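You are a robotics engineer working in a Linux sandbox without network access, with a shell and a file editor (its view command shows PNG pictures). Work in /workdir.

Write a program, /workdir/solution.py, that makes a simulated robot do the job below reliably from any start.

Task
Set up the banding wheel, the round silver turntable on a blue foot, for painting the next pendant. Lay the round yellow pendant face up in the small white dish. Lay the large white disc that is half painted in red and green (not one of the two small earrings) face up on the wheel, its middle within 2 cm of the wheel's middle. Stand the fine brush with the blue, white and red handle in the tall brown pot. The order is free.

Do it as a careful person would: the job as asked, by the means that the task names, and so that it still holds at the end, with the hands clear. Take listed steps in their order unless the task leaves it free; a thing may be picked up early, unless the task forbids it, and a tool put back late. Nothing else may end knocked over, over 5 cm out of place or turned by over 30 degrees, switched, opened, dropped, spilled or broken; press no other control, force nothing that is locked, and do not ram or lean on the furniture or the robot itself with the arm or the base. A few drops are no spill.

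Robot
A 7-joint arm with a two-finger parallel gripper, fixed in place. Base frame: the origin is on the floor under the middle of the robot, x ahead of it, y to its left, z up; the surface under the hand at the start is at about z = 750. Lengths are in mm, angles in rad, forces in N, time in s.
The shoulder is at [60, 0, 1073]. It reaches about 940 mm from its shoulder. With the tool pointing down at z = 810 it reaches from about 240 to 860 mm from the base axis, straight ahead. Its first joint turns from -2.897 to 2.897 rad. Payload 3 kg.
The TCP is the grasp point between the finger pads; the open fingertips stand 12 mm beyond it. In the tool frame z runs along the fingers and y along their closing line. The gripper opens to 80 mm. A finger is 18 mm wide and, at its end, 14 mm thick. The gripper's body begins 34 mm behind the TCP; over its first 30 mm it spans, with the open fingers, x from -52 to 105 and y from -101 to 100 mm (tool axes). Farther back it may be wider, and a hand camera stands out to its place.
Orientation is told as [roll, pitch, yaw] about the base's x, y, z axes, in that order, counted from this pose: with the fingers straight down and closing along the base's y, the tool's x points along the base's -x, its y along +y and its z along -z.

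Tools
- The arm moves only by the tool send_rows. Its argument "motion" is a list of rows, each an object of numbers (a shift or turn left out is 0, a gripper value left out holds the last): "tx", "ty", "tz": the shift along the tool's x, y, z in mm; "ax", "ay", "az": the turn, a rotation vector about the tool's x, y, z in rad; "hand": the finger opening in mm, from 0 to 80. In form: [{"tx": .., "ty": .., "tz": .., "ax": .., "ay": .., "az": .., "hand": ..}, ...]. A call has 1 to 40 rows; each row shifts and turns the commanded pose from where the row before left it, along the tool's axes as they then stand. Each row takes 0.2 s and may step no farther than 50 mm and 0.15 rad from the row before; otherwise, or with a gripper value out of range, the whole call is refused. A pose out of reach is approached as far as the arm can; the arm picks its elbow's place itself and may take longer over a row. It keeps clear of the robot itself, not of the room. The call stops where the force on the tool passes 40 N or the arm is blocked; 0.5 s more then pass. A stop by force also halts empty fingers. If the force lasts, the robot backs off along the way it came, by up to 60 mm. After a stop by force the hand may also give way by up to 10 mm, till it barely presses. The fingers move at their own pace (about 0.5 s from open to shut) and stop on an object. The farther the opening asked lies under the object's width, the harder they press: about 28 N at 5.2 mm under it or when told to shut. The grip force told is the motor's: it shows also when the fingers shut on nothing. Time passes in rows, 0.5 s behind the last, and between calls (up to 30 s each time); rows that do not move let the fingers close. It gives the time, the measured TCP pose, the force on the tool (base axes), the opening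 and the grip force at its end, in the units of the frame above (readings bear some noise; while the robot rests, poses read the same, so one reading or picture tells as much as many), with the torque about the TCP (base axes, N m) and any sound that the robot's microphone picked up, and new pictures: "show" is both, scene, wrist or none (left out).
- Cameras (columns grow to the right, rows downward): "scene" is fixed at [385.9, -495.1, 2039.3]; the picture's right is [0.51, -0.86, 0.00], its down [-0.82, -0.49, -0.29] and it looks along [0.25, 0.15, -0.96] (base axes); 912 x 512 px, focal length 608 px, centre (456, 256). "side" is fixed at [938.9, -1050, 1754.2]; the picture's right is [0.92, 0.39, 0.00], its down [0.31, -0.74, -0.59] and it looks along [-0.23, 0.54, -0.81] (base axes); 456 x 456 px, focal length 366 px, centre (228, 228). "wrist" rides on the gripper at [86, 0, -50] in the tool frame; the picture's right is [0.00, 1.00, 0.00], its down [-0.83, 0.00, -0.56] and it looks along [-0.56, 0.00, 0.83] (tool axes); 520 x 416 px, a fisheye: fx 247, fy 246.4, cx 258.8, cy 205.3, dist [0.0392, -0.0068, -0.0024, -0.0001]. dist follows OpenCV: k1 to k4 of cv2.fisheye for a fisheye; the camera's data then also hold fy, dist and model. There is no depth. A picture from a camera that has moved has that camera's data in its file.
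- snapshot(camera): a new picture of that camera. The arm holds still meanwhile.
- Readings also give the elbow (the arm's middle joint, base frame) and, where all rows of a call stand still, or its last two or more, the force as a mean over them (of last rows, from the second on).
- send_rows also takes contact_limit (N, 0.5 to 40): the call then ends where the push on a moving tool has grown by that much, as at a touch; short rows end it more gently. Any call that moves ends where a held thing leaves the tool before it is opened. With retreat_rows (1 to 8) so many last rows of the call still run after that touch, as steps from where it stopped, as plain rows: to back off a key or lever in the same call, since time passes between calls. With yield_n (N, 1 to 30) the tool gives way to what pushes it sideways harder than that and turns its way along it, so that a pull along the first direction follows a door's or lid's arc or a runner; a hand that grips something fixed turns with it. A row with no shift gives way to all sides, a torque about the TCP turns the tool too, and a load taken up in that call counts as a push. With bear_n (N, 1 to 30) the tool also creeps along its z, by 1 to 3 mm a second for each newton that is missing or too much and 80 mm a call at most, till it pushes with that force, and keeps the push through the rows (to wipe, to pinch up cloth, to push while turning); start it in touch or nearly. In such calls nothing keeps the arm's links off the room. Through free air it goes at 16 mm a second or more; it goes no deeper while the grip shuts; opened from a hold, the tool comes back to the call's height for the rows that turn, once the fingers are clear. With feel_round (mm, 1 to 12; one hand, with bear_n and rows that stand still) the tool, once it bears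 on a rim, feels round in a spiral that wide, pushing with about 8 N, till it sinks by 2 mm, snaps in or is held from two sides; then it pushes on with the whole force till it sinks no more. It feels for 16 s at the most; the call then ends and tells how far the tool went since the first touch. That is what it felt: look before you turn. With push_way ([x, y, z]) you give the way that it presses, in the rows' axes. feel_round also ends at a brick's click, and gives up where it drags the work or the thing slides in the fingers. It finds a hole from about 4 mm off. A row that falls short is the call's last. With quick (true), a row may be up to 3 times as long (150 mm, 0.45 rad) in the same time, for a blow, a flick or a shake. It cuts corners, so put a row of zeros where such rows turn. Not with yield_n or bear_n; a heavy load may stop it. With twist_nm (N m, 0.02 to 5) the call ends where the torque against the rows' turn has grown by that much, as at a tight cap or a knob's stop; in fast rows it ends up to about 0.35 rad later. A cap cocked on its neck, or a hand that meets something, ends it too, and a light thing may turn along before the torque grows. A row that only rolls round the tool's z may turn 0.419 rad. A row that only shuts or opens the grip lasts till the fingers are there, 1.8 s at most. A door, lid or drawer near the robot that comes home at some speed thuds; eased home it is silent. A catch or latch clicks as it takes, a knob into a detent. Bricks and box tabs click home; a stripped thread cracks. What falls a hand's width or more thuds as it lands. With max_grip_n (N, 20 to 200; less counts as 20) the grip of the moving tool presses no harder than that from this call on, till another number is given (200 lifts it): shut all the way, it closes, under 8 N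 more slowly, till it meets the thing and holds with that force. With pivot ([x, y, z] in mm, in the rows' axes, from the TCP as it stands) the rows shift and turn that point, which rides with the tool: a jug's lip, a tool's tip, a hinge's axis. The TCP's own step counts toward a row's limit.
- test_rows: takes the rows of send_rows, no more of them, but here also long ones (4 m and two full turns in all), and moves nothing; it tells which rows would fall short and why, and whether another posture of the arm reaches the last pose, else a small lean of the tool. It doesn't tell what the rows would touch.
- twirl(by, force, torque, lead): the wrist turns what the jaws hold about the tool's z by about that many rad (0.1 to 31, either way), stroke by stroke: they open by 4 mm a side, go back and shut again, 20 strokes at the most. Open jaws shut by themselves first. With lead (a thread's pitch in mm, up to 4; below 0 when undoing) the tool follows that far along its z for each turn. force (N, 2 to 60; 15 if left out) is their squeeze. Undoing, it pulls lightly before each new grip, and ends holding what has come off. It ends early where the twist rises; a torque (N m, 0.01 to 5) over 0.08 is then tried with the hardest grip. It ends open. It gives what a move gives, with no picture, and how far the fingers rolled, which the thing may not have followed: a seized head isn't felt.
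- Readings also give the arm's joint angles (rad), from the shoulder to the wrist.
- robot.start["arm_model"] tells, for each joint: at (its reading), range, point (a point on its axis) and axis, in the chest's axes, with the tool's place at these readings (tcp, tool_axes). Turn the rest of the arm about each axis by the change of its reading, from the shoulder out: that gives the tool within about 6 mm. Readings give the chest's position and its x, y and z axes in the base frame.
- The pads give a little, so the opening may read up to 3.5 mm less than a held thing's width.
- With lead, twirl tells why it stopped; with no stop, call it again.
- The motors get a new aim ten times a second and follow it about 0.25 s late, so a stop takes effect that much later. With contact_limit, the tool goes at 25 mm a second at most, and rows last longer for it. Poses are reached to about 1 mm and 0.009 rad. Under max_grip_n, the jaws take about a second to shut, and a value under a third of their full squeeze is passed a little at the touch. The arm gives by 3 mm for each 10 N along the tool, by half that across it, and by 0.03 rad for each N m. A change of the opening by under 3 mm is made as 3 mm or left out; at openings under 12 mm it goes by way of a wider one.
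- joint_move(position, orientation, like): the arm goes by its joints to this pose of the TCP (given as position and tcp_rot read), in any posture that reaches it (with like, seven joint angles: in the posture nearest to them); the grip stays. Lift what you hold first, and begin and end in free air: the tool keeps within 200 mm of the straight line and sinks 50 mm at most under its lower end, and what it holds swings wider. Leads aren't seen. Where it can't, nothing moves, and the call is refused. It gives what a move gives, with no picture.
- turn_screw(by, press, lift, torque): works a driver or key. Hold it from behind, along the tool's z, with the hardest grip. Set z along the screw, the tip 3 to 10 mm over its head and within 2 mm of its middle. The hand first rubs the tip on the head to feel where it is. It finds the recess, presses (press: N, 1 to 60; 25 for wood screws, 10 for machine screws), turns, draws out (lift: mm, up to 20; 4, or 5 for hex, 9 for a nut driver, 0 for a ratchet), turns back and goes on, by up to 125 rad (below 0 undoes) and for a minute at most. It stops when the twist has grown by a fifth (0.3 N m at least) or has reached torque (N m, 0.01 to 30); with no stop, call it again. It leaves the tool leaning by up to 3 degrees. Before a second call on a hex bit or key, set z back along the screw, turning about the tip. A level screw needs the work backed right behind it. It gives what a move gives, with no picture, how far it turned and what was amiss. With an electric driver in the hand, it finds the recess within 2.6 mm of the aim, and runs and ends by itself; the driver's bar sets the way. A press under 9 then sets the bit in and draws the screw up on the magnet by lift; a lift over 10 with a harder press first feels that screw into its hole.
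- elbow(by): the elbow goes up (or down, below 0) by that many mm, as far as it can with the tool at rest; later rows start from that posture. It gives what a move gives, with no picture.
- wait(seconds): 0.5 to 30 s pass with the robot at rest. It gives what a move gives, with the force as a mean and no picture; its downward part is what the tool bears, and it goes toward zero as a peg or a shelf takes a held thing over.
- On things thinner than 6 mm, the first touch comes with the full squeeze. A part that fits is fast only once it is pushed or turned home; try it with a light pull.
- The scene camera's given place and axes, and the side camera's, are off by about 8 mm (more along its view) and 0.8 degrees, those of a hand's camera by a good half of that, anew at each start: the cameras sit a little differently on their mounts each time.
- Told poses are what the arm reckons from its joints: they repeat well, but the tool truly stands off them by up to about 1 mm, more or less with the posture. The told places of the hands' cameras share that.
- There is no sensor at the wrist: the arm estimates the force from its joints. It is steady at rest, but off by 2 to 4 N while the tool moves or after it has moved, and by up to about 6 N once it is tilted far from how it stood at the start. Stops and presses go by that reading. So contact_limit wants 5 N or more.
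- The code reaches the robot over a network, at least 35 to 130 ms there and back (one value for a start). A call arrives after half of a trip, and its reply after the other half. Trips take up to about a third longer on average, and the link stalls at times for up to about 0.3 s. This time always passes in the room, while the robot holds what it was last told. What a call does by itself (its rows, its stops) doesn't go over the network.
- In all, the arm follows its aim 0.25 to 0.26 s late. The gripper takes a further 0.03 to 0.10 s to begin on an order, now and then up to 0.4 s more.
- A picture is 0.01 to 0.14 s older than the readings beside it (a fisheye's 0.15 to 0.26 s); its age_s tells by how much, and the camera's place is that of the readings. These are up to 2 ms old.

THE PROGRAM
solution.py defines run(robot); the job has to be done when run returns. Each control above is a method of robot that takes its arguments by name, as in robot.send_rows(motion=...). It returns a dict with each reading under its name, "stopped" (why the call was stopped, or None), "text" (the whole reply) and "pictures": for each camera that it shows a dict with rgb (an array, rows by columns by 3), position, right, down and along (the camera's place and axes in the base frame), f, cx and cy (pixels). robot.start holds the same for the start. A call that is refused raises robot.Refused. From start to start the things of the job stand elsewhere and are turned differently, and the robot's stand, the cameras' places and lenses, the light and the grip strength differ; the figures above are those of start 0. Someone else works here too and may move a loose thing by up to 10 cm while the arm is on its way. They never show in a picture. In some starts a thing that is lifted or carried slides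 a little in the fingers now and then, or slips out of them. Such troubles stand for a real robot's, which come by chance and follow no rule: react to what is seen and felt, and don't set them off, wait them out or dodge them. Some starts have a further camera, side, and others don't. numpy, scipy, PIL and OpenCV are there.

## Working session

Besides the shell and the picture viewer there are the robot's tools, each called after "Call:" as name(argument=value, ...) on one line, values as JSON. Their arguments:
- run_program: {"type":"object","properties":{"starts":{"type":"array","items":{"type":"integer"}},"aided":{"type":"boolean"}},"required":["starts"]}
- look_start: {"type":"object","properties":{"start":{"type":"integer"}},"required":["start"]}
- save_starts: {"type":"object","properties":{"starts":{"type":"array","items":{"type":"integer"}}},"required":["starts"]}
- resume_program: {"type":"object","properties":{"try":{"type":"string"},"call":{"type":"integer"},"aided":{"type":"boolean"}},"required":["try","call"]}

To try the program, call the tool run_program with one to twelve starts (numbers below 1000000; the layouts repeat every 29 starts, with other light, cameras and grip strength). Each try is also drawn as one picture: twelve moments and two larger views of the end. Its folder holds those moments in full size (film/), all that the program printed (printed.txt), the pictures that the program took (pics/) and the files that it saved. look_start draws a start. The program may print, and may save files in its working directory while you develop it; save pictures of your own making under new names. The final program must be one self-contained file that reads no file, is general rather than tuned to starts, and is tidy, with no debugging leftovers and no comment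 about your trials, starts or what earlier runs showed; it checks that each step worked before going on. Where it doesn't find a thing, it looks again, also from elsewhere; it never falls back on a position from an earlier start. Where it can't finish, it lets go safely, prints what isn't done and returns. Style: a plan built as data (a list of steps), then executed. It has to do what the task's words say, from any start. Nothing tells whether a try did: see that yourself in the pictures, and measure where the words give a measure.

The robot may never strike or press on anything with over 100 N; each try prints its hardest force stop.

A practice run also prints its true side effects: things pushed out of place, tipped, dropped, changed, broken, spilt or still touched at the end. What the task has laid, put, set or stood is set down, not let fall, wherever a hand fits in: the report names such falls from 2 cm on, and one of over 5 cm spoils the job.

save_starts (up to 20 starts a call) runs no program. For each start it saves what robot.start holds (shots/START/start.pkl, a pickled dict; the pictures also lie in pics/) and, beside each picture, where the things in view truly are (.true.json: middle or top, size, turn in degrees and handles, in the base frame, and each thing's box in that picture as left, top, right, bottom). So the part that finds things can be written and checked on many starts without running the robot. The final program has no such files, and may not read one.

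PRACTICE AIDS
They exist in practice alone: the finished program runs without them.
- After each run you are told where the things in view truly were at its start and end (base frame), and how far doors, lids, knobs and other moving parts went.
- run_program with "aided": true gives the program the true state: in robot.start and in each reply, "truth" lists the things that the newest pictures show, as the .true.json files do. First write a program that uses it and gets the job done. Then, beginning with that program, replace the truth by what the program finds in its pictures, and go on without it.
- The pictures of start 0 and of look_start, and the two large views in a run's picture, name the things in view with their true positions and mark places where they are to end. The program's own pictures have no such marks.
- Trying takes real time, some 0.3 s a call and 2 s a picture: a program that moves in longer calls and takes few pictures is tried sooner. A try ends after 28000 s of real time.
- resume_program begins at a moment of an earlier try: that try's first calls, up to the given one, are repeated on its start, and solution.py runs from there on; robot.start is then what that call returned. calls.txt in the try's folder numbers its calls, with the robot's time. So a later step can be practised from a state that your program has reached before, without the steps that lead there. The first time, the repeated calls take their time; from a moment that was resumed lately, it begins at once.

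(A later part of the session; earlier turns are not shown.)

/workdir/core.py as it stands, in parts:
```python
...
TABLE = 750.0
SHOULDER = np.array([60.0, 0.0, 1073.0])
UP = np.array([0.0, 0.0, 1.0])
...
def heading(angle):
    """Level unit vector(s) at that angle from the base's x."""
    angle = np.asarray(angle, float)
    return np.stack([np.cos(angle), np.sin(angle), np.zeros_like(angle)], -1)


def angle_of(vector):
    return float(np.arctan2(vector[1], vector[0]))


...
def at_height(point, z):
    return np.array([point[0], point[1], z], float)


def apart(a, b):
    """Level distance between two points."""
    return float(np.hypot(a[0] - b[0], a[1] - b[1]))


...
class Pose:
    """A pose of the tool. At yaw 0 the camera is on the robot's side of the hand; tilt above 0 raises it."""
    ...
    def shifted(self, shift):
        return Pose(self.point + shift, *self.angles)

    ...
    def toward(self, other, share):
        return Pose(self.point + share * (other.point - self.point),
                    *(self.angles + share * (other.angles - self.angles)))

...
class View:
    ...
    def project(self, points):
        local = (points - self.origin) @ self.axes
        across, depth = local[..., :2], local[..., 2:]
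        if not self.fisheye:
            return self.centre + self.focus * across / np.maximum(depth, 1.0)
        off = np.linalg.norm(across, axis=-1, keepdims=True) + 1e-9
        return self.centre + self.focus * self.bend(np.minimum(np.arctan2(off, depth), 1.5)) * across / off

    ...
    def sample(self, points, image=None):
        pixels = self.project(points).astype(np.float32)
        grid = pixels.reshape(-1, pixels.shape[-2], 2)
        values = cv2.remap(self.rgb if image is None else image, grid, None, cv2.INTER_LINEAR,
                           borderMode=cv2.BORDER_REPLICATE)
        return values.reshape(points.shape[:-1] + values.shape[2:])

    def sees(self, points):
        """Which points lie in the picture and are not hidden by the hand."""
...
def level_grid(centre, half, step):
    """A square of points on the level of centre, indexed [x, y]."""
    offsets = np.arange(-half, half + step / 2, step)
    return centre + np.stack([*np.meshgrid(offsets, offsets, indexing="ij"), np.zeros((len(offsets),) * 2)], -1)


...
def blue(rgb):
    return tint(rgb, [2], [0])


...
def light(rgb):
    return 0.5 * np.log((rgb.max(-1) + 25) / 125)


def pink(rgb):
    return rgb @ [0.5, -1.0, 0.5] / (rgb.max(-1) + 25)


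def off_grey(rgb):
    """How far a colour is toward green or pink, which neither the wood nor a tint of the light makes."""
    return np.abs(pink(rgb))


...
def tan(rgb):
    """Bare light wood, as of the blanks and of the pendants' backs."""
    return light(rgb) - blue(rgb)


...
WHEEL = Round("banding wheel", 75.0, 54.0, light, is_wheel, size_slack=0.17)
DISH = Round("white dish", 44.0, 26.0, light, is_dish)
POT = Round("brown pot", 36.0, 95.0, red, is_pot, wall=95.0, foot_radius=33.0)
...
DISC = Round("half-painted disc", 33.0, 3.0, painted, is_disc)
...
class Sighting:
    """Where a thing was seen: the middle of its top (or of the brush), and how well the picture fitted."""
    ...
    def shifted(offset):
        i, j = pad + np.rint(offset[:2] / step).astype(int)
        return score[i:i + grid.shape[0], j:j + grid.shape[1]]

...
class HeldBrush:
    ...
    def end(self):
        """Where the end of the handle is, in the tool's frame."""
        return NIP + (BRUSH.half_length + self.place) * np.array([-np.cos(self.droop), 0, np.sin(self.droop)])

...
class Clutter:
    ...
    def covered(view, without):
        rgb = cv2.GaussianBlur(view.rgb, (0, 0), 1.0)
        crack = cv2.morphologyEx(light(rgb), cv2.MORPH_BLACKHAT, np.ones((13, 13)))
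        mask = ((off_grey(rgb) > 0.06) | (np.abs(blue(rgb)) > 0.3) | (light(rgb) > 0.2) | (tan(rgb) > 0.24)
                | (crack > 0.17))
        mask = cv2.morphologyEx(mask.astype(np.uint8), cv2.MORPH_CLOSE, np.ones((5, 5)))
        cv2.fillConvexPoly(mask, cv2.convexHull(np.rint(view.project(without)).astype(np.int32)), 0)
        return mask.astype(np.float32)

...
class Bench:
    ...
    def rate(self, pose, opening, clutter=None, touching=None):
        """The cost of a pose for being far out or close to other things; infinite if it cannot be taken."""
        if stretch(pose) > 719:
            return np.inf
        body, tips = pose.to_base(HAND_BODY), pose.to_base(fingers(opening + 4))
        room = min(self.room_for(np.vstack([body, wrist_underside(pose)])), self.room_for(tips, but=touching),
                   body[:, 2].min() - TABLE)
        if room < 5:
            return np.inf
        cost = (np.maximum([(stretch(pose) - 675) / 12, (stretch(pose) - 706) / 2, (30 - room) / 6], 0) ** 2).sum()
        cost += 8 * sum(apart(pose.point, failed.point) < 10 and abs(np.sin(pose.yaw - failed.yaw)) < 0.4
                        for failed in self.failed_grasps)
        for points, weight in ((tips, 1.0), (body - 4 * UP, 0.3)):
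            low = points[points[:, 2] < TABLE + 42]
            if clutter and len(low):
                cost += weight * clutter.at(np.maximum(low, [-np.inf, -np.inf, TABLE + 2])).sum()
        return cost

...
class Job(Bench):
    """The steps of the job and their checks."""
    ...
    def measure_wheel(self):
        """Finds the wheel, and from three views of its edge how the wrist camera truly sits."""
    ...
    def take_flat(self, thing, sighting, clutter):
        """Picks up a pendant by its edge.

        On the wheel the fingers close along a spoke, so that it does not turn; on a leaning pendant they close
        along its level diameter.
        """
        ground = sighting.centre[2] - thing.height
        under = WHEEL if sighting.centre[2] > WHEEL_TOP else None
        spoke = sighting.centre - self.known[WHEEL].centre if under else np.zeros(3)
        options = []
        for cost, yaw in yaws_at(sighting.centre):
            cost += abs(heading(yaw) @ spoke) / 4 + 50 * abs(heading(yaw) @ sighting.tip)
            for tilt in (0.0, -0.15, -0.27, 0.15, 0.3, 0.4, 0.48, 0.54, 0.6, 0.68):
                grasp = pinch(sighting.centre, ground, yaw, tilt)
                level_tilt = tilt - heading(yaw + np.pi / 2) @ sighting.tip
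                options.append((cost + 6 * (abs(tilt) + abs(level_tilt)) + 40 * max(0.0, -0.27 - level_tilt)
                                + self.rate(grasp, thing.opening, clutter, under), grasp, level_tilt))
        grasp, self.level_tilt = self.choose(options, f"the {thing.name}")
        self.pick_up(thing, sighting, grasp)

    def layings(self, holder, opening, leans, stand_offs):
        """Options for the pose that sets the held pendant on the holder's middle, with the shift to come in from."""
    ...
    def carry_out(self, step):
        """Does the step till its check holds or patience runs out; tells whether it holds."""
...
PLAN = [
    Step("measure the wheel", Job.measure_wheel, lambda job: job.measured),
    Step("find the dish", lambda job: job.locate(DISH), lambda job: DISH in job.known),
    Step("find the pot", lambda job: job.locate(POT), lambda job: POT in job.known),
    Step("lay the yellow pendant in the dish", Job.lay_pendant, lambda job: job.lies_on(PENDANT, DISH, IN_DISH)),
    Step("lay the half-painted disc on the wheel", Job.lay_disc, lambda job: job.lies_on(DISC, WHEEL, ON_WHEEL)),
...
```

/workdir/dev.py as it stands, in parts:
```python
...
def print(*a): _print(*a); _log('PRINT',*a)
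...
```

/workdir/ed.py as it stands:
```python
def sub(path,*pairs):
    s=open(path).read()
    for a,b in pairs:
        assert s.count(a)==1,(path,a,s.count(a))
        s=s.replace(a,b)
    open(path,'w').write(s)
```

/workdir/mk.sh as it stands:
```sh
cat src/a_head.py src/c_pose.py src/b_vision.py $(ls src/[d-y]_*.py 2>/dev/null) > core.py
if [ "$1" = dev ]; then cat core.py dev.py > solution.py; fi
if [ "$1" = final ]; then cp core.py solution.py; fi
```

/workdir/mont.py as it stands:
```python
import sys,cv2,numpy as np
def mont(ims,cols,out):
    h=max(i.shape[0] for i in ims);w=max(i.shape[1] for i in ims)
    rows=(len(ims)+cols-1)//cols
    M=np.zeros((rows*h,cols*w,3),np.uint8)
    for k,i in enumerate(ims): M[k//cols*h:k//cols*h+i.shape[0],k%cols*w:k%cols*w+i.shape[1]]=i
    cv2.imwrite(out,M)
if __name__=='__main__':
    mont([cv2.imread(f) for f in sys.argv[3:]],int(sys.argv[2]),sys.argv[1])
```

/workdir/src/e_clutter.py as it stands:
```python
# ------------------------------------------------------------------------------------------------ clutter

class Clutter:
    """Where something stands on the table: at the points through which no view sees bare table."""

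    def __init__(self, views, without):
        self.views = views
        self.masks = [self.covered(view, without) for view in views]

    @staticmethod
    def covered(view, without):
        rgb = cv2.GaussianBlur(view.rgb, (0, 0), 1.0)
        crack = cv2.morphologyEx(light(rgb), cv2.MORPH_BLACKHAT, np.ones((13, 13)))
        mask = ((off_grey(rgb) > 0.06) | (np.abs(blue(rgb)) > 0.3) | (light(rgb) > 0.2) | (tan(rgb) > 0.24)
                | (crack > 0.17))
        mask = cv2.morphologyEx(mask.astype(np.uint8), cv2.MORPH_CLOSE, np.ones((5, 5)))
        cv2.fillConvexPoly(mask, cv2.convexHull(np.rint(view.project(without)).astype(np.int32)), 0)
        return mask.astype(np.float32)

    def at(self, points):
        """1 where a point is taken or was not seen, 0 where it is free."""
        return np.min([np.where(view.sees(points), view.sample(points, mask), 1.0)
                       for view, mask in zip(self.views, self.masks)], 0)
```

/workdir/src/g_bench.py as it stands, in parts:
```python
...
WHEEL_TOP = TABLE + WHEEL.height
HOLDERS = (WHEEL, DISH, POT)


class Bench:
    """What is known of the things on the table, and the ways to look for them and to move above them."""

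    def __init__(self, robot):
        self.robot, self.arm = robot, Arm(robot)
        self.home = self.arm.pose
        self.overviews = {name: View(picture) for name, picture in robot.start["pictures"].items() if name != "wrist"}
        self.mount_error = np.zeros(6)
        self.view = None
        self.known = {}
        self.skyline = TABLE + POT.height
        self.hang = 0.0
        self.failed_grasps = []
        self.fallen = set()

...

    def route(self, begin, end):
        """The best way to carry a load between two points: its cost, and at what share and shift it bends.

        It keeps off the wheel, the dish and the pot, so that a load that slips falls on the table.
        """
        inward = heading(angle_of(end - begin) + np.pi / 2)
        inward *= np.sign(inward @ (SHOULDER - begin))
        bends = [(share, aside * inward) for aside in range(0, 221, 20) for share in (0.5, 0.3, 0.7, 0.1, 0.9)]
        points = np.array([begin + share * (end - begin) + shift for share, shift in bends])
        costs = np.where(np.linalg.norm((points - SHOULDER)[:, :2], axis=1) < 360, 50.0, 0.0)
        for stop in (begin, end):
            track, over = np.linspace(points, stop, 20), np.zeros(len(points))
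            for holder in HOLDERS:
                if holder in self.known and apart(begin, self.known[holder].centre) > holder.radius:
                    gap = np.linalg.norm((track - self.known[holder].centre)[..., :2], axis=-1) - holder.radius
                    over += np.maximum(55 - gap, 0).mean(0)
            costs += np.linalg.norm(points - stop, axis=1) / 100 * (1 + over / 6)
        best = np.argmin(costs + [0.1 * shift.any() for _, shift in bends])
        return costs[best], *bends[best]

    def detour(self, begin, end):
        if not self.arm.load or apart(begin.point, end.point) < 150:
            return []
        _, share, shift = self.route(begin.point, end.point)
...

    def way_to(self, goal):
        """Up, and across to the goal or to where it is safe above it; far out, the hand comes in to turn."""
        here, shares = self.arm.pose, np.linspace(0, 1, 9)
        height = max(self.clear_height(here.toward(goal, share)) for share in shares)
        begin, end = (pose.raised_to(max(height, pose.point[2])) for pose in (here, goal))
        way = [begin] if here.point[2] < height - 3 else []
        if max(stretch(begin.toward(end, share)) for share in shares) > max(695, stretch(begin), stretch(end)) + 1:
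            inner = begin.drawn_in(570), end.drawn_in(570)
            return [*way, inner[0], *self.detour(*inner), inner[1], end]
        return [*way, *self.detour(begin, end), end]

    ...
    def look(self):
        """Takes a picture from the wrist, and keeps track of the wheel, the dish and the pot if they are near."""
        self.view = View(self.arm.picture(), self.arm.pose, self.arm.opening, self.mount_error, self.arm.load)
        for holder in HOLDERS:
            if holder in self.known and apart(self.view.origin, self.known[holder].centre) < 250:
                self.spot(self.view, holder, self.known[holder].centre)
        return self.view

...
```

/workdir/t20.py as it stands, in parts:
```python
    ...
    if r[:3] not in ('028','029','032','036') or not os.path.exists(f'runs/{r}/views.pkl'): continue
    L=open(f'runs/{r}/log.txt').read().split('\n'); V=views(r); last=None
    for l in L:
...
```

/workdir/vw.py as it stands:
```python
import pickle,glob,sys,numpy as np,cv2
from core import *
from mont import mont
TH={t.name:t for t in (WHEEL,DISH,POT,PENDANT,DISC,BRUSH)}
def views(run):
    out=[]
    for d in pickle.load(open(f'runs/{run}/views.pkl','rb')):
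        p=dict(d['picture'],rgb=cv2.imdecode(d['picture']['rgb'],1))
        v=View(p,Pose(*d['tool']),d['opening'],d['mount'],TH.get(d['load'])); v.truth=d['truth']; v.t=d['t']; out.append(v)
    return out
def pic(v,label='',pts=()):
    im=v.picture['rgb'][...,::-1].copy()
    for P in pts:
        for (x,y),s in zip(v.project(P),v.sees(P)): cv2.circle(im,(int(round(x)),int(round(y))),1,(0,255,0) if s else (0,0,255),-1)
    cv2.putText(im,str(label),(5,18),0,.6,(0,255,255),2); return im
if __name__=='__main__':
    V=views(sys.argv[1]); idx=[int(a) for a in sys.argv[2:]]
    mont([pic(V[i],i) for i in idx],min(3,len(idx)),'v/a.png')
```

View /workdir/v/a.png

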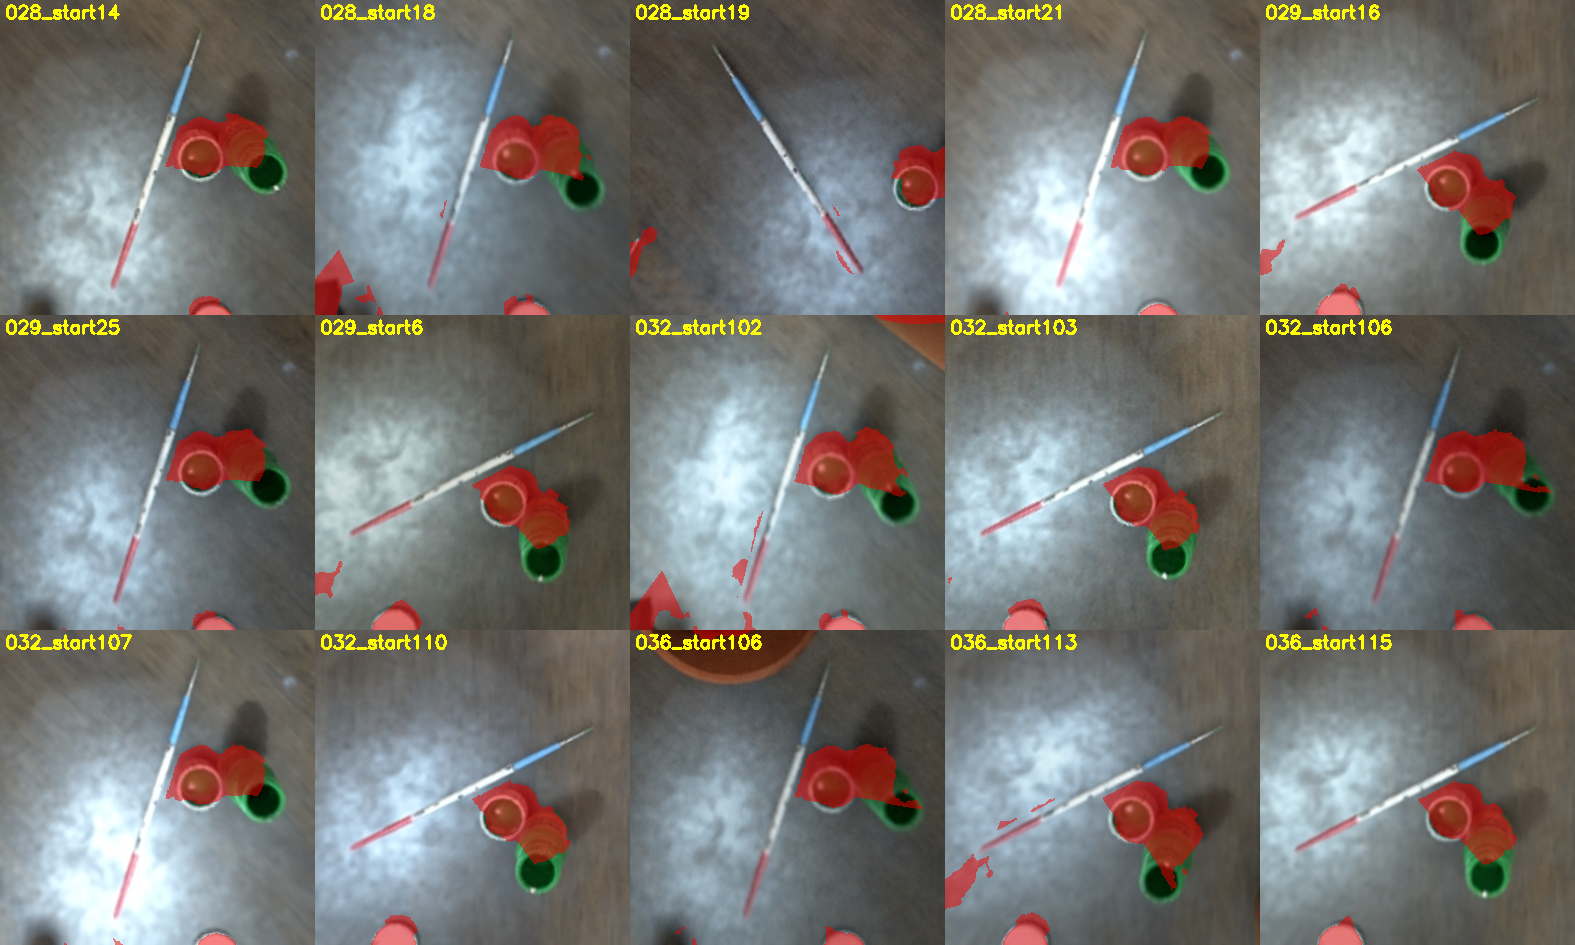

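```bash
cd /workdir && cat > e1.py <<'E'
from ed import sub
sub('src/e_clutter.py',
("""        crack = cv2.morphologyEx(light(rgb), cv2.MORPH_BLACKHAT, np.ones((13, 13)))
""","""        dark_line = cv2.dilate(cv2.morphologyEx(light(rgb), cv2.MORPH_BLACKHAT, np.ones((13, 13))), np.ones((5, 5)))
"""),
("(crack > 0.17))","(dark_line > 0.1))"))
sub('src/h_job.py',
("""        On the wheel the fingers close along a spoke, so that it does not turn; on a leaning pendant they close
        along its level diameter.
        \"\"\"
        ground = sighting.centre[2] - thing.height
""","""        On the wheel the fingers close along a spoke, so that it does not turn; on a leaning pendant they close
        about along its level diameter.
        \"\"\"
"""),
("""            cost += abs(heading(yaw) @ spoke) / 4 + 50 * abs(heading(yaw) @ sighting.tip)
""","""            slope = abs(heading(yaw) @ sighting.tip)
            ground = max(self.ground(sighting.centre), sighting.centre[2] - thing.height - thing.radius * slope - 3)
            cost += abs(heading(yaw) @ spoke) / 4 + (slope / 0.09) ** 2
"""))
sub('src/g_bench.py',("((tips, 1.0), (body - 4 * UP, 0.3))","((tips, 1.5), (body - 4 * UP, 0.3))"))
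E
python3 e1.py && sh mk.sh && cat > exp8.py <<'E'

def run(robot):
    job=Job(robot)
    job.known[WHEEL]=Sighting(np.array([367.,594,804]),1); job.measure_wheel(); job.known[DISH]=Sighting(np.array([490.,512,776]),1); job.known[POT]=Sighting(np.array([671.,157,845]),1)
    job.fallen.add(DISC); job.known[DISC]=Sighting(np.array([448.,409,750]),0)
    print(job.carry_out(PLAN[4]))
E
cat core.py exp8.py dev.py > solution.py; grep -n " 9[89]\.\| 10[0-4]\." runs/036_start106/calls.txt
```

```text
45:45 98.6 s send_rows
46:46 99.8 s send_rows
47:47 104.2 s send_rows
```

Call:
resume_program(try="runs/036_start106", call=46, aided=true)

```text
start 106: the program ran to its end; ended at 205 s after 44 calls; force stops 0; side effects: flat brush tipped; flat brush was pushed out of place; picture: runs/037_start106/film.png
truly, at the start (base frame, mm): yellow pendant middle [382.0, 561.0, 805.0], turned -89.0 degrees; mixing dish middle [490.0, 511.0, 763.0], turned -136.0 degrees; half-painted pendant middle [643.0, 394.0, 751.0], turned -30.0 degrees; banding wheel top top [367.0, 594.0, 804.0], turned -45.0 degrees; fine paint brush middle [853.0, 118.0, 753.0], turned 162.0 degrees; brush pot middle [671.0, 157.0, 797.0], turned 38.0 degrees; bangle stand middle [1317.0, 200.0, 865.0], turned -45.0 degrees
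truly, at the end (base frame, mm): yellow pendant middle [487.0, 510.0, 755.0], turned -171.0 degrees; mixing dish middle [487.0, 510.0, 763.0], turned -137.0 degrees; half-painted pendant middle [365.0, 596.0, 805.0], turned 25.0 degrees; banding wheel top top [367.0, 594.0, 804.0], turned -44.0 degrees; fine paint brush middle [853.0, 118.0, 753.0], turned 162.0 degrees; brush pot middle [671.0, 157.0, 797.0], turned 38.0 degrees; bangle stand middle [1317.0, 200.0, 865.0], turned -45.0 degrees; banding wheel middle [367.0, 594.0, 798.0], turned to 1.3 degrees (shut 0.0, open 360.0); banding wheel base middle [367.0, 594.0, 768.0], turned -45.0 degrees; pencil middle [254.0, 566.0, 754.0], turned -41.0 degrees; round pendant blank middle [516.0, 686.0, 751.0], turned -30.0 degrees; sanding block middle [382.0, 778.0, 765.0], turned 39.0 degrees; square pendant blank middle [558.0, 573.0, 752.0], turned -39.0 degrees; resin brush middle [497.0, 405.0, 753.0], turned -49.0 degrees; flat paint brush middle [478.0, 382.0, 754.0], turned -52.0 degrees; square pendant blank middle [611.0, 640.0, 752.0], turned -54.0 degrees
truly, parts that move: banding wheel turns from 0 (shut) to 360 (open) degrees: -0 at the start, -0.2 to 1.3 on the way, 1.3 at the end
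Again (lay the half-painted disc on the wheel): the hand met something beside the half-painted disc
Again (lay the half-painted disc on the wheel): the half-painted disc left the fingers
True
```

```bash
cd /workdir && tail -n +9 runs/037_start106/log.txt | cut -c1-170 | head -50
```

```text
  t 118.8 16  [432.8 393.5 894.5] [-0. -0.] w 80.0 0.0 F [-0.4, 1.6, 0.2]   q3 0.415
LOOK 3
 spot half-painted disc (array([447. , 394.9, 759.8]), 0.99, '', array([ 0.08, -0.19,  0.  ]))
 spot half-painted disc (array([447.1, 394.9, 759.9]), 0.99, '', array([ 0.08, -0.19,  0.  ]))
  t 124.5 13  [434.8 382.1 895.4] [-74.  -0.] w 80.0 0.1 F [-1.4, 1.2, 0.6]   q3 0.232
LOOK 4
 spot half-painted disc (array([447. , 395.9, 759.2]), 0.99, '', array([ 0.08, -0.16,  0.  ]))
  t 131.6 24  [434.3 382.1 895.3] [80.  0.] w 80.0 0.1 F [0.6, 2.0, 0.7]   q3 0.644
LOOK 5
 spot half-painted disc (array([447.9, 395.3, 758.9]), 0.98, '', array([ 0.11, -0.14,  0.  ]))
CHOOSE the half-painted disc cost 12.3 rank 0 [447. 395. 765.] [-26.   0.] stretch 476 
  t 137.8 17  [447.8 396.  877.5] [-25.  -0.] w 80.0 0.0 F [-0.3, -0.5, 0.3]   q3 0.323
  t 141.6 16 guard [446.5 395.8 800.9] [-26.   0.] w 80.0 0.1 F [0.0, 0.2, 1.0]   q3 0.251
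LOOK 6
 spot half-painted disc (array([447.3, 396. , 759.1]), 0.99, '', array([ 0.08, -0.16,  0.  ]))
  t 146.4 13 guard [447.7 395.4 767.1] [-26.  -0.] w 80.0 0.0 F [0.2, 0.5, 1.8] stopped in row 13: touch   q3 0.222
  t 147.7 5 guard [447.8 395.2 767.2] [-26.   0.] w 80.0 0.1 F [0.5, 0.2, 1.3] stopped in row 4: touch a  q3 0.227
PRINT Again (lay the half-painted disc on the wheel): the hand met something beside the half-painted disc
  t 150.5 11  [447.1 396.1 877.3] [-26.   0.] w 80.0 0.0 F [-0.4, 0.2, -0.5]   q3 0.321
  t 152.3 6  [434.4 382.7 895.2] [ 0. -0.] w 80.0 0.3 F [0.1, 1.8, 0.1]   q3 0.403
LOOK 7
 spot half-painted disc (array([448. , 395.4, 759.6]), 0.99, '', array([ 0.11, -0.17,  0.  ]))
 spot half-painted disc (array([448. , 395.4, 759.6]), 0.99, '', array([ 0.11, -0.16,  0.  ]))
  t 158.1 13  [435.  382.3 895.3] [-75.   0.] w 80.0 0.0 F [0.3, 1.4, 0.6]   q3 0.232
LOOK 8
 spot half-painted disc (array([448. , 396.6, 758.8]), 1.0, '', array([ 0.06, -0.16,  0.  ]))
  t 165.1 24  [434.7 382.6 895.1] [80.  0.] w 80.0 0.2 F [-1.1, 0.3, -0.2]   q3 0.593
LOOK 9
 spot half-painted disc (array([449. , 396.1, 758.2]), 0.98, '', array([ 0.11, -0.11,  0.  ]))
CHOOSE the half-painted disc cost 17.6 rank 0 [448. 396. 765.] [-26.   0.] stretch 477 
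  t 171.3 17  [448.8 396.1 877.6] [-26.   0.] w 80.0 0.1 F [-1.0, 1.3, 0.9]   q3 0.288
  t 175.1 16 guard [448.4 396.1 800.7] [-26.  -0.] w 80.0 0.2 F [-0.8, 0.4, 0.6]   q3 0.222
LOOK 10
 spot half-painted disc (array([447.9, 396.5, 759.1]), 0.99, '', array([ 0.08, -0.16,  0.  ]))
  t 179.8 13 guard [448.4 396.7 767.2] [-26.   0.] w 80.0 0.1 F [-0.6, 0.5, 3.2] stopped in row 13: touch   q3 0.199
  t 181.2 5 guard [448.  396.4 767.1] [-26.   0.] w 80.0 0.1 F [0.1, -0.2, 1.2] stopped in row 4: touch a  q3 0.195
  t 182.8 3  [448.2 396.1 767.3] [-26.   0.] w 64.7 24.2 F [-0.1, 0.7, 1.3]   q3 0.195
CHOOSE the banding wheel cost 2.3 rank 0 [364. 595. 818.] [-78.  10.] stretch 591 
  t 187.0 16  [382.4 471.3 877.2] [-70.  10.] w 64.7 24.2 F [1.0, 0.9, 0.4]   q3 0.3
 spot banding wheel (array([368.9, 594.6, 804. ]), 1.0, '', '')
LOOK 11
 spot banding wheel (array([368.9, 594.6, 804. ]), 1.0, '', '')
  t 191.1 13  [366.2 596.2 830.7] [-78.  10.] w 64.7 23.5 F [-0.6, -0.4, -0.7]   q3 0.26
 spot banding wheel (array([368.3, 594.5, 804. ]), 0.71, '', '')
LOOK 12
 rim_is_there 1.0
  t 193.2 13 guard [365.1 595.9 821.4] [-77.  10.] w 1.2 0.1 F [-0.2, 1.5, 0.5] stopped in row 5: the held thing left the tool; the commande  q3 0.262
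PRINT Again (lay the half-painted disc on the wheel): the half-painted disc left the fingers
  t 195.8 10  [365.2 595.8 878.4] [-77.  10.] w 0.0 16.0 F [-0.4, 0.6, -1.9]   q3 0.276
  t 197.0 1  [365.2 595.8 878.4] [-77.  10.] w 80.0 0.0 F [-0.5, 0.6, -1.9]   q3 0.276
```

```bash
cd /workdir && cat > t21.py <<'E'
from vw import *
for i,v in enumerate(views(sys.argv[1])):
    print(i,v.t,[(n,t['centre'],t.get('tilt')) for n,t in v.truth.items() if n in sys.argv[2:]])
E
python3 t21.py 037_start106 'flat paint brush' 'half-painted pendant' 'resin brush'; python3 t21.py 036_start106 'flat paint brush' | sed -n 5,20p;  python3 vw.py 037_start106 3 6 7 10
```

```text
0 104.5 [('half-painted pendant', [447.0, 396.0, 757.0], 9), ('resin brush', [497.0, 405.0, 753.0], 0), ('flat paint brush', [475.0, 383.0, 754.0], 19)]
1 108.7 [('half-painted pendant', [447.0, 396.0, 757.0], 9), ('resin brush', [497.0, 405.0, 753.0], 0), ('flat paint brush', [475.0, 383.0, 754.0], 19)]
2 114.9 [('half-painted pendant', [447.0, 396.0, 757.0], 9), ('resin brush', [497.0, 405.0, 753.0], 0), ('flat paint brush', [475.0, 383.0, 754.0], 19)]
3 119.6 [('half-painted pendant', [447.0, 396.0, 757.0], 9), ('flat paint brush', [475.0, 383.0, 754.0], 19), ('resin brush', [497.0, 405.0, 753.0], 0)]
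4 125.3 [('half-painted pendant', [447.0, 396.0, 757.0], 9), ('flat paint brush', [475.0, 383.0, 754.0], 19), ('resin brush', [497.0, 405.0, 753.0], 0)]
5 132.4 [('half-painted pendant', [447.0, 396.0, 757.0], 9), ('flat paint brush', [475.0, 383.0, 754.0], 19), ('resin brush', [497.0, 405.0, 753.0], 0)]
6 142.4 [('half-painted pendant', [447.0, 396.0, 757.0], 9), ('flat paint brush', [475.0, 383.0, 754.0], 19), ('resin brush', [497.0, 405.0, 753.0], 0)]
7 153.1 [('half-painted pendant', [448.0, 396.0, 757.0], 9), ('flat paint brush', [475.0, 383.0, 754.0], 26), ('resin brush', [497.0, 405.0, 753.0], 0)]
8 158.8 [('half-painted pendant', [448.0, 396.0, 757.0], 9), ('flat paint brush', [475.0, 383.0, 754.0], 26), ('resin brush', [497.0, 405.0, 753.0], 0)]
9 165.9 [('half-painted pendant', [448.0, 396.0, 757.0], 9), ('flat paint brush', [475.0, 383.0, 754.0], 26), ('resin brush', [497.0, 405.0, 753.0], 0)]
10 175.9 [('half-painted pendant', [448.0, 396.0, 757.0], 9), ('flat paint brush', [475.0, 383.0, 754.0], 26), ('resin brush', [497.0, 405.0, 753.0], 0)]
11 187.8 [('half-painted pendant', [383.0, 471.0, 867.0], 1), ('flat paint brush', [478.0, 382.0, 754.0], 45), ('resin brush', [497.0, 405.0, 753.0], 0)]
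12 191.9 [('half-painted pendant', [367.0, 596.0, 820.0], 1), ('resin brush', [497.0, 405.0, 753.0], 0), ('flat paint brush', [478.0, 382.0, 754.0], 45)]
13 201.0 [('half-painted pendant', [365.0, 596.0, 805.0], 0), ('resin brush', [497.0, 405.0, 753.0], 0), ('flat paint brush', [478.0, 382.0, 754.0], 45)]
14 204.9 [('half-painted pendant', [365.0, 596.0, 805.0], 0), ('resin brush', [497.0, 405.0, 753.0], 0), ('flat paint brush', [478.0, 382.0, 754.0], 45)]
4 24.7 [('flat paint brush', [474.0, 382.0, 754.0], 0)]
5 29.3 [('flat paint brush', [474.0, 382.0, 754.0], 0)]
6 35.4 [('flat paint brush', [474.0, 382.0, 754.0], 0)]
7 47.7 [('flat paint brush', [474.0, 382.0, 754.0], 0)]
8 51.6 [('flat paint brush', [474.0, 382.0, 754.0], 0)]
9 55.5 [('flat paint brush', [474.0, 382.0, 754.0], 0)]
10 65.0 [('flat paint brush', [474.0, 382.0, 754.0], 0)]
11 68.6 [('flat paint brush', [474.0, 382.0, 754.0], 0)]
12 73.1 [('flat paint brush', [474.0, 382.0, 754.0], 0)]
13 79.5 [('flat paint brush', [474.0, 382.0, 754.0], 0)]
14 87.2 [('flat paint brush', [474.0, 382.0, 754.0], 0)]
15 105.0 [('flat paint brush', [475.0, 383.0, 754.0], 19)]
16 110.8 [('flat paint brush', [475.0, 383.0, 754.0], 19)]
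17 117.9 [('flat paint brush', [475.0, 383.0, 754.0], 19)]
18 126.8 [('flat paint brush', [475.0, 383.0, 754.0], 19)]
19 139.4 [('flat paint brush', [460.0, 409.0, 754.0], 0)]
```

View /workdir/v/a.png

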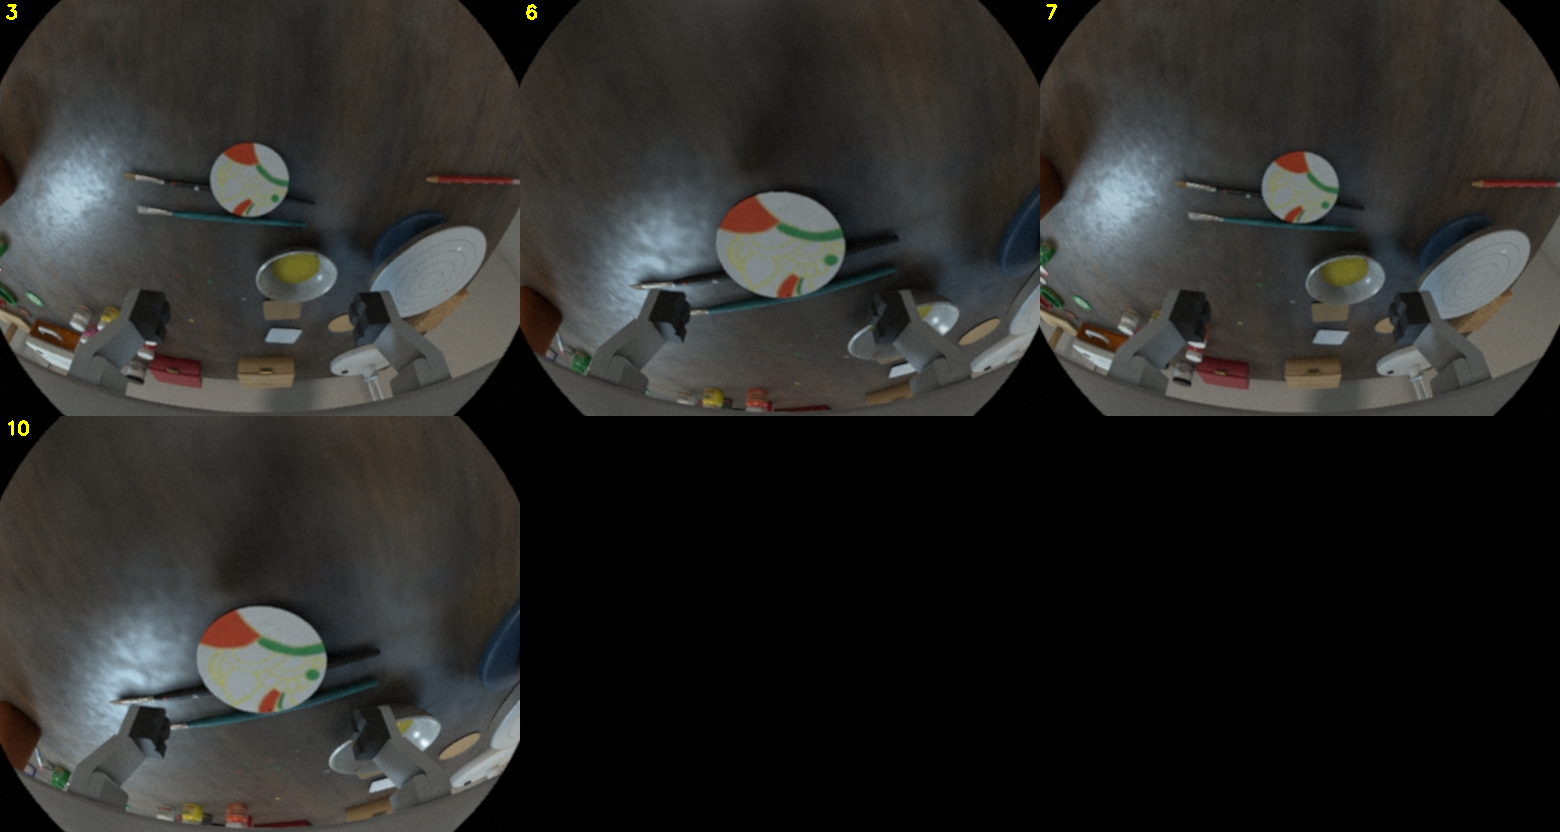

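```bash
cd /workdir && cat > src/e_clutter.py <<'E'
# ------------------------------------------------------------------------------------------------ clutter

def covered(view):
    """1 at the pixels that show something else than bare table."""
    rgb = cv2.GaussianBlur(view.rgb, (0, 0), 1.0)
    dark_line = cv2.dilate(cv2.morphologyEx(light(rgb), cv2.MORPH_BLACKHAT, np.ones((13, 13))), np.ones((5, 5)))
    mask = ((off_grey(rgb) > 0.06) | (np.abs(blue(rgb)) > 0.3) | (light(rgb) > 0.2) | (tan(rgb) > 0.24)
            | (dark_line > 0.1))
    return cv2.morphologyEx(mask.astype(np.float32), cv2.MORPH_CLOSE, np.ones((5, 5)))


class Clutter:
    """Where something stands around a thing: at the points through which no view sees bare table."""

    def __init__(self, views, without):
        self.views = views
        self.masks = [cv2.fillConvexPoly(covered(view), cv2.convexHull(np.int32(np.rint(view.project(without)))), 0)
                      for view in views]

    def at(self, points):
        """1 where a point is taken or was not seen, 0 where it is free."""
        return np.min([np.where(view.sees(points), view.sample(points, mask), 1.0)
                       for view, mask in zip(self.views, self.masks)], 0)


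class Chart:
    """How crowded each part of the table is, from 0 to 1, by the vote of the wrist views so far."""
    STEP = 5.0
    GRID = level_grid(at_height(SHOULDER, TABLE + 2), 1100, STEP)

    def __init__(self):
        self.seen, self.taken, self.crowding = np.zeros((3, *self.GRID.shape[:2]))

    def add(self, view):
        near = np.linalg.norm(self.GRID - view.origin, axis=-1) < 380
        points = self.GRID[near]
        weight = view.sees(points) * (200 / np.linalg.norm(points - view.origin, axis=1)) ** 3
        self.seen[near] += weight
        self.taken[near] += weight * view.sample(points, covered(view))
        share = np.where(self.seen > 0, self.taken > 0.55 * self.seen, 0.04)
        self.crowding = np.minimum(cv2.GaussianBlur(share, (0, 0), 25 / self.STEP) / 0.12, 1.0)

    def at(self, points):
        cells = np.rint((points - self.GRID[0, 0]) / self.STEP).astype(int)
        return self.crowding[cells[..., 0], cells[..., 1]]
E
cat > e1.py <<'E'
from ed import sub
s=open('src/g_bench.py').read()
a=s.index('    def route(self'); b=s.index('    def way_to(self')
s=s[:a]+'''    def route(self, begin, end):
        """The way to carry a load that keeps best to bare table: its cost, and the shares and shifts of its bends."""
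        left = heading(angle_of(end - begin) + np.pi / 2)
        shifts = BENDS[..., 1:] * left
        corners = np.insert(begin + BENDS[..., :1] * (end - begin) + shifts, [0, 2], [begin, end], axis=1)
        track = np.linspace(corners[:, :-1], corners[:, 1:], 10)
        reach = np.linalg.norm((track - SHOULDER)[..., :2], axis=-1)
        risk = 6 * self.chart.at(track) + np.maximum(360 - reach, 0) + np.maximum(reach - 740, 0) / 10
        for holder in HOLDERS:
            if holder in self.known and apart(begin, self.known[holder].centre) > holder.radius:
                gap = np.linalg.norm((track - self.known[holder].centre)[..., :2], axis=-1) - holder.radius
                risk += np.maximum(55 - gap, 0) / 8
        costs = (np.linalg.norm(np.diff(corners, axis=1), axis=-1) / 100 * (1 + risk.mean(0))).sum(1)
        best = np.argmin(costs + 0.3 * shifts.any(-1).sum(1))
        return costs[best], zip(BENDS[best, :, 0], shifts[best])

    def detour(self, begin, end):
        if not self.arm.load or apart(begin.point, end.point) < 150:
            return []
        _, bends = self.route(begin.point, end.point)
        return [begin.toward(end, share).shifted(shift) for share, shift in bends]

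'''+s[b:]
open('src/g_bench.py','w').write(s)
sub('src/g_bench.py',
("HOLDERS = (WHEEL, DISH, POT)\n","""HOLDERS = (WHEEL, DISH, POT)
# The two bends of each way that a load may take, as (share of the straight way, shift to its left).
BENDS = np.array([[(first, one), (second, other)] for first, second in ((0.05, 0.5), (0.2, 0.8), (0.5, 0.95))
                  for one, other in product(range(-240, 241, 30), repeat=2) if one * other >= 0])
"""),
("        self.view = None\n","        self.view = None\n        self.chart = Chart()\n"),
("""self.mount_error, self.arm.load)
""","""self.mount_error, self.arm.load)
        if not self.arm.load:
            self.chart.add(self.view)
"""))
E
python3 e1.py && sh mk.sh && cat > t22.py <<'E'
from t8 import *
import time
ims=[]
for r in sys.argv[1:]:
    L=open(f'runs/{r}/log.txt').read().split('\n'); V=views(r); last=None
    for l in L:
        if l.startswith('LOOK'): last=int(l.split()[1])
        if l.startswith('CHOOSE the half-painted'): break
    B=Job.__new__(Job); B.chart=Chart(); B.known={}; B.failed_grasps=[]; B.level_tilt=0
    T={}
    t0=time.time()
    for v in V[:last+1]:
        T.update(v.truth)
        if not v.load: B.chart.add(v)
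    t1=time.time()
    for h,n in ((WHEEL,'banding wheel top'),(DISH,'mixing dish'),(POT,'brush pot')): B.known[h]=Sighting(at_height(T[n].get('centre') or T[n]['top'],750+h.height),1)
    c=at_height(T['half-painted pendant']['centre'],762)
    B.arm=type('A',(),dict(pose=Pose(c,0.)))
    o=sorted(B.layings(WHEEL,78,(0.,),[(50,115),(50,-115)]),key=lambda o:o[0])[0]
    t2=time.time()
    e=o[1].point+o[2]; cost,b=B.route(c,e); P=[c]+[c+s*(e-c)+sh for s,sh in b]+[e,o[1].point]
    print(r,round(t1-t0,2),round(t2-t1,2),round(o[0],1),round(cost,1))
    ch=B.chart; im=np.zeros(ch.seen.shape+(3,),np.uint8); im[...,2]=ch.crowding*160; im[ch.taken>0.55*ch.seen+1e-9]=255; im[...,0][ch.seen==0]=120
    im=cv2.resize(im,None,fx=2,fy=2,interpolation=0)
    px=lambda p:tuple(int(x) for x in ((p-ch.GRID[0,0])[[1,0]]/2.5))
    for p,q in zip(P,P[1:]): cv2.line(im,px(p),px(q),(0,255,0),2)
    for h in B.known: cv2.circle(im,px(B.known[h].centre),int(h.radius/2.5),(255,200,0),2)
    im=im[440:,170:790][::-1,::-1].copy(); cv2.putText(im,r,(5,18),0,.6,(0,255,255),2); ims.append(im)
mont(ims,3,'v/a.png')
E
python3 t22.py 036_start104 036_start106 036_start112 036_start113 036_start114 036_start115 036_start116 036_start117 032_start107
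```

```text
036_start104 0.63 0.22 27.1 26.2
036_start106 0.61 0.22 10.9 10.2
036_start112 0.95 0.21 9.5 8.9
036_start113 0.6 0.21 12.1 11.4
036_start114 0.61 0.2 14.0 13.5
036_start115 0.65 0.21 9.9 9.3
036_start116 0.65 0.21 14.4 13.6
036_start117 0.58 0.2 16.7 15.9
032_start107 0.68 0.2 11.8 11.0
```

View /workdir/v/a.png

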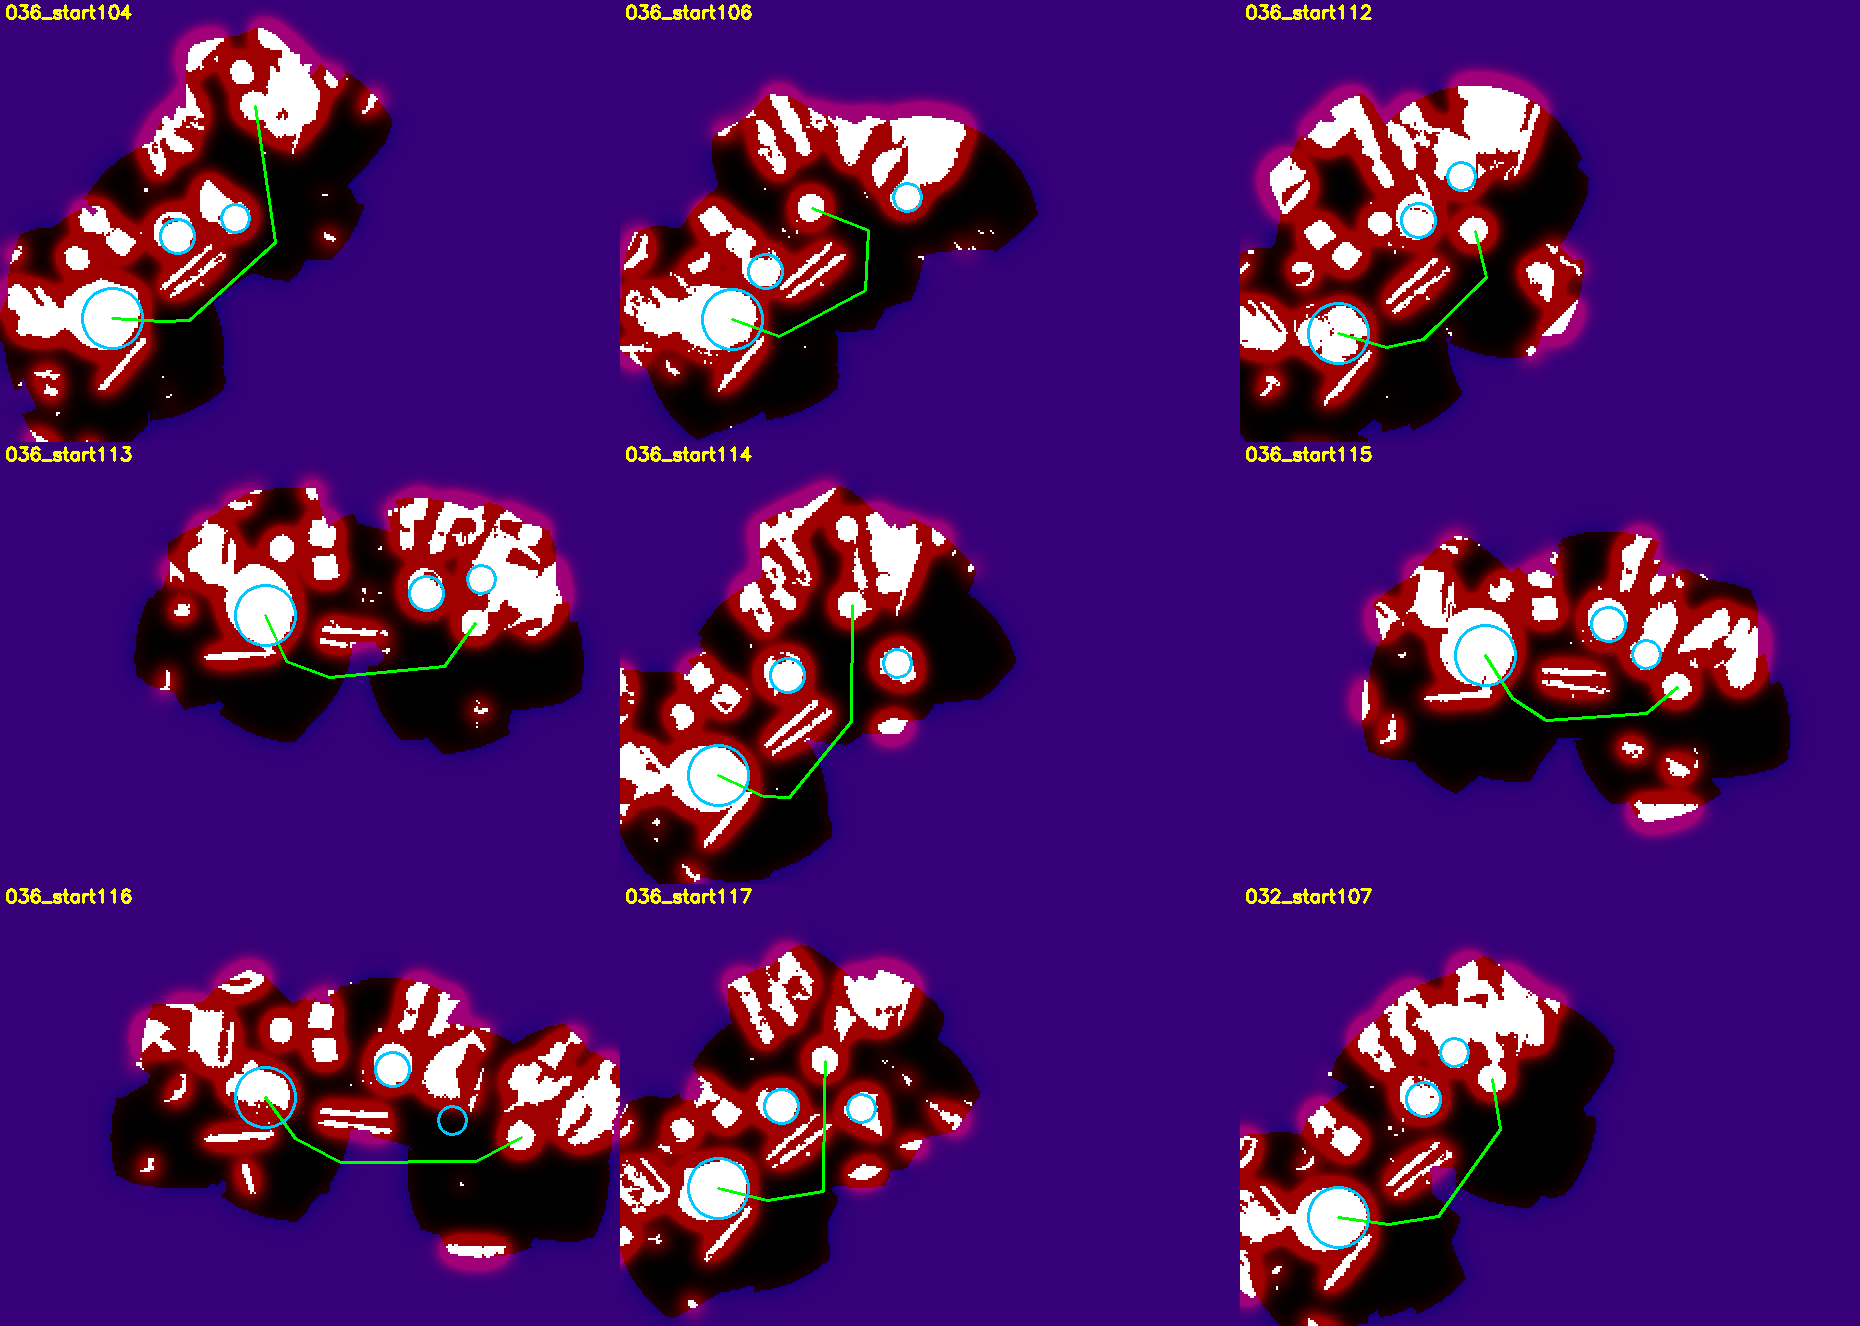

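```bash
cd /workdir && cat > e1.py <<'E'
from ed import sub
sub('src/e_clutter.py',
("""    \"\"\"How crowded each part of the table is, from 0 to 1, by the vote of the wrist views so far.\"\"\"""",
"""    \"\"\"How crowded each part of the table is, from 0 to 1, by the sharp edges in the wrist views so far.\"\"\""""),
("""        near = np.linalg.norm(self.GRID - view.origin, axis=-1) < 380
""","""        rgb = cv2.GaussianBlur(view.rgb, (0, 0), 1.0)
        edges = np.maximum(*(cv2.morphologyEx(shade, cv2.MORPH_GRADIENT, np.ones((5, 5)))
                             for shade in (light(rgb), 2 * pink(rgb))))
        near = np.linalg.norm(self.GRID - view.origin, axis=-1) < 380
"""),
("view.sample(points, covered(view))","view.sample(points, np.float32(edges > 0.14))"),("0.55 * self.seen","0.4 * self.seen"))
E
python3 e1.py && sh mk.sh && sed -i 's/0.55\*ch.seen/0.4*ch.seen/' t22.py && python3 t22.py 036_start104 036_start106 036_start112 036_start113 036_start114 036_start115 036_start116 036_start117 032_start107
```

```text
036_start104 0.31 0.2 26.1 25.4
036_start106 0.3 0.19 11.0 10.3
036_start112 0.47 0.2 9.4 8.7
036_start113 0.29 0.19 11.9 11.2
036_start114 0.28 0.19 13.4 12.9
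036_start115 0.31 0.19 10.0 9.5
036_start116 0.31 0.19 14.1 13.4
036_start117 0.28 0.18 16.0 15.2
032_start107 0.34 0.19 11.6 10.8
```

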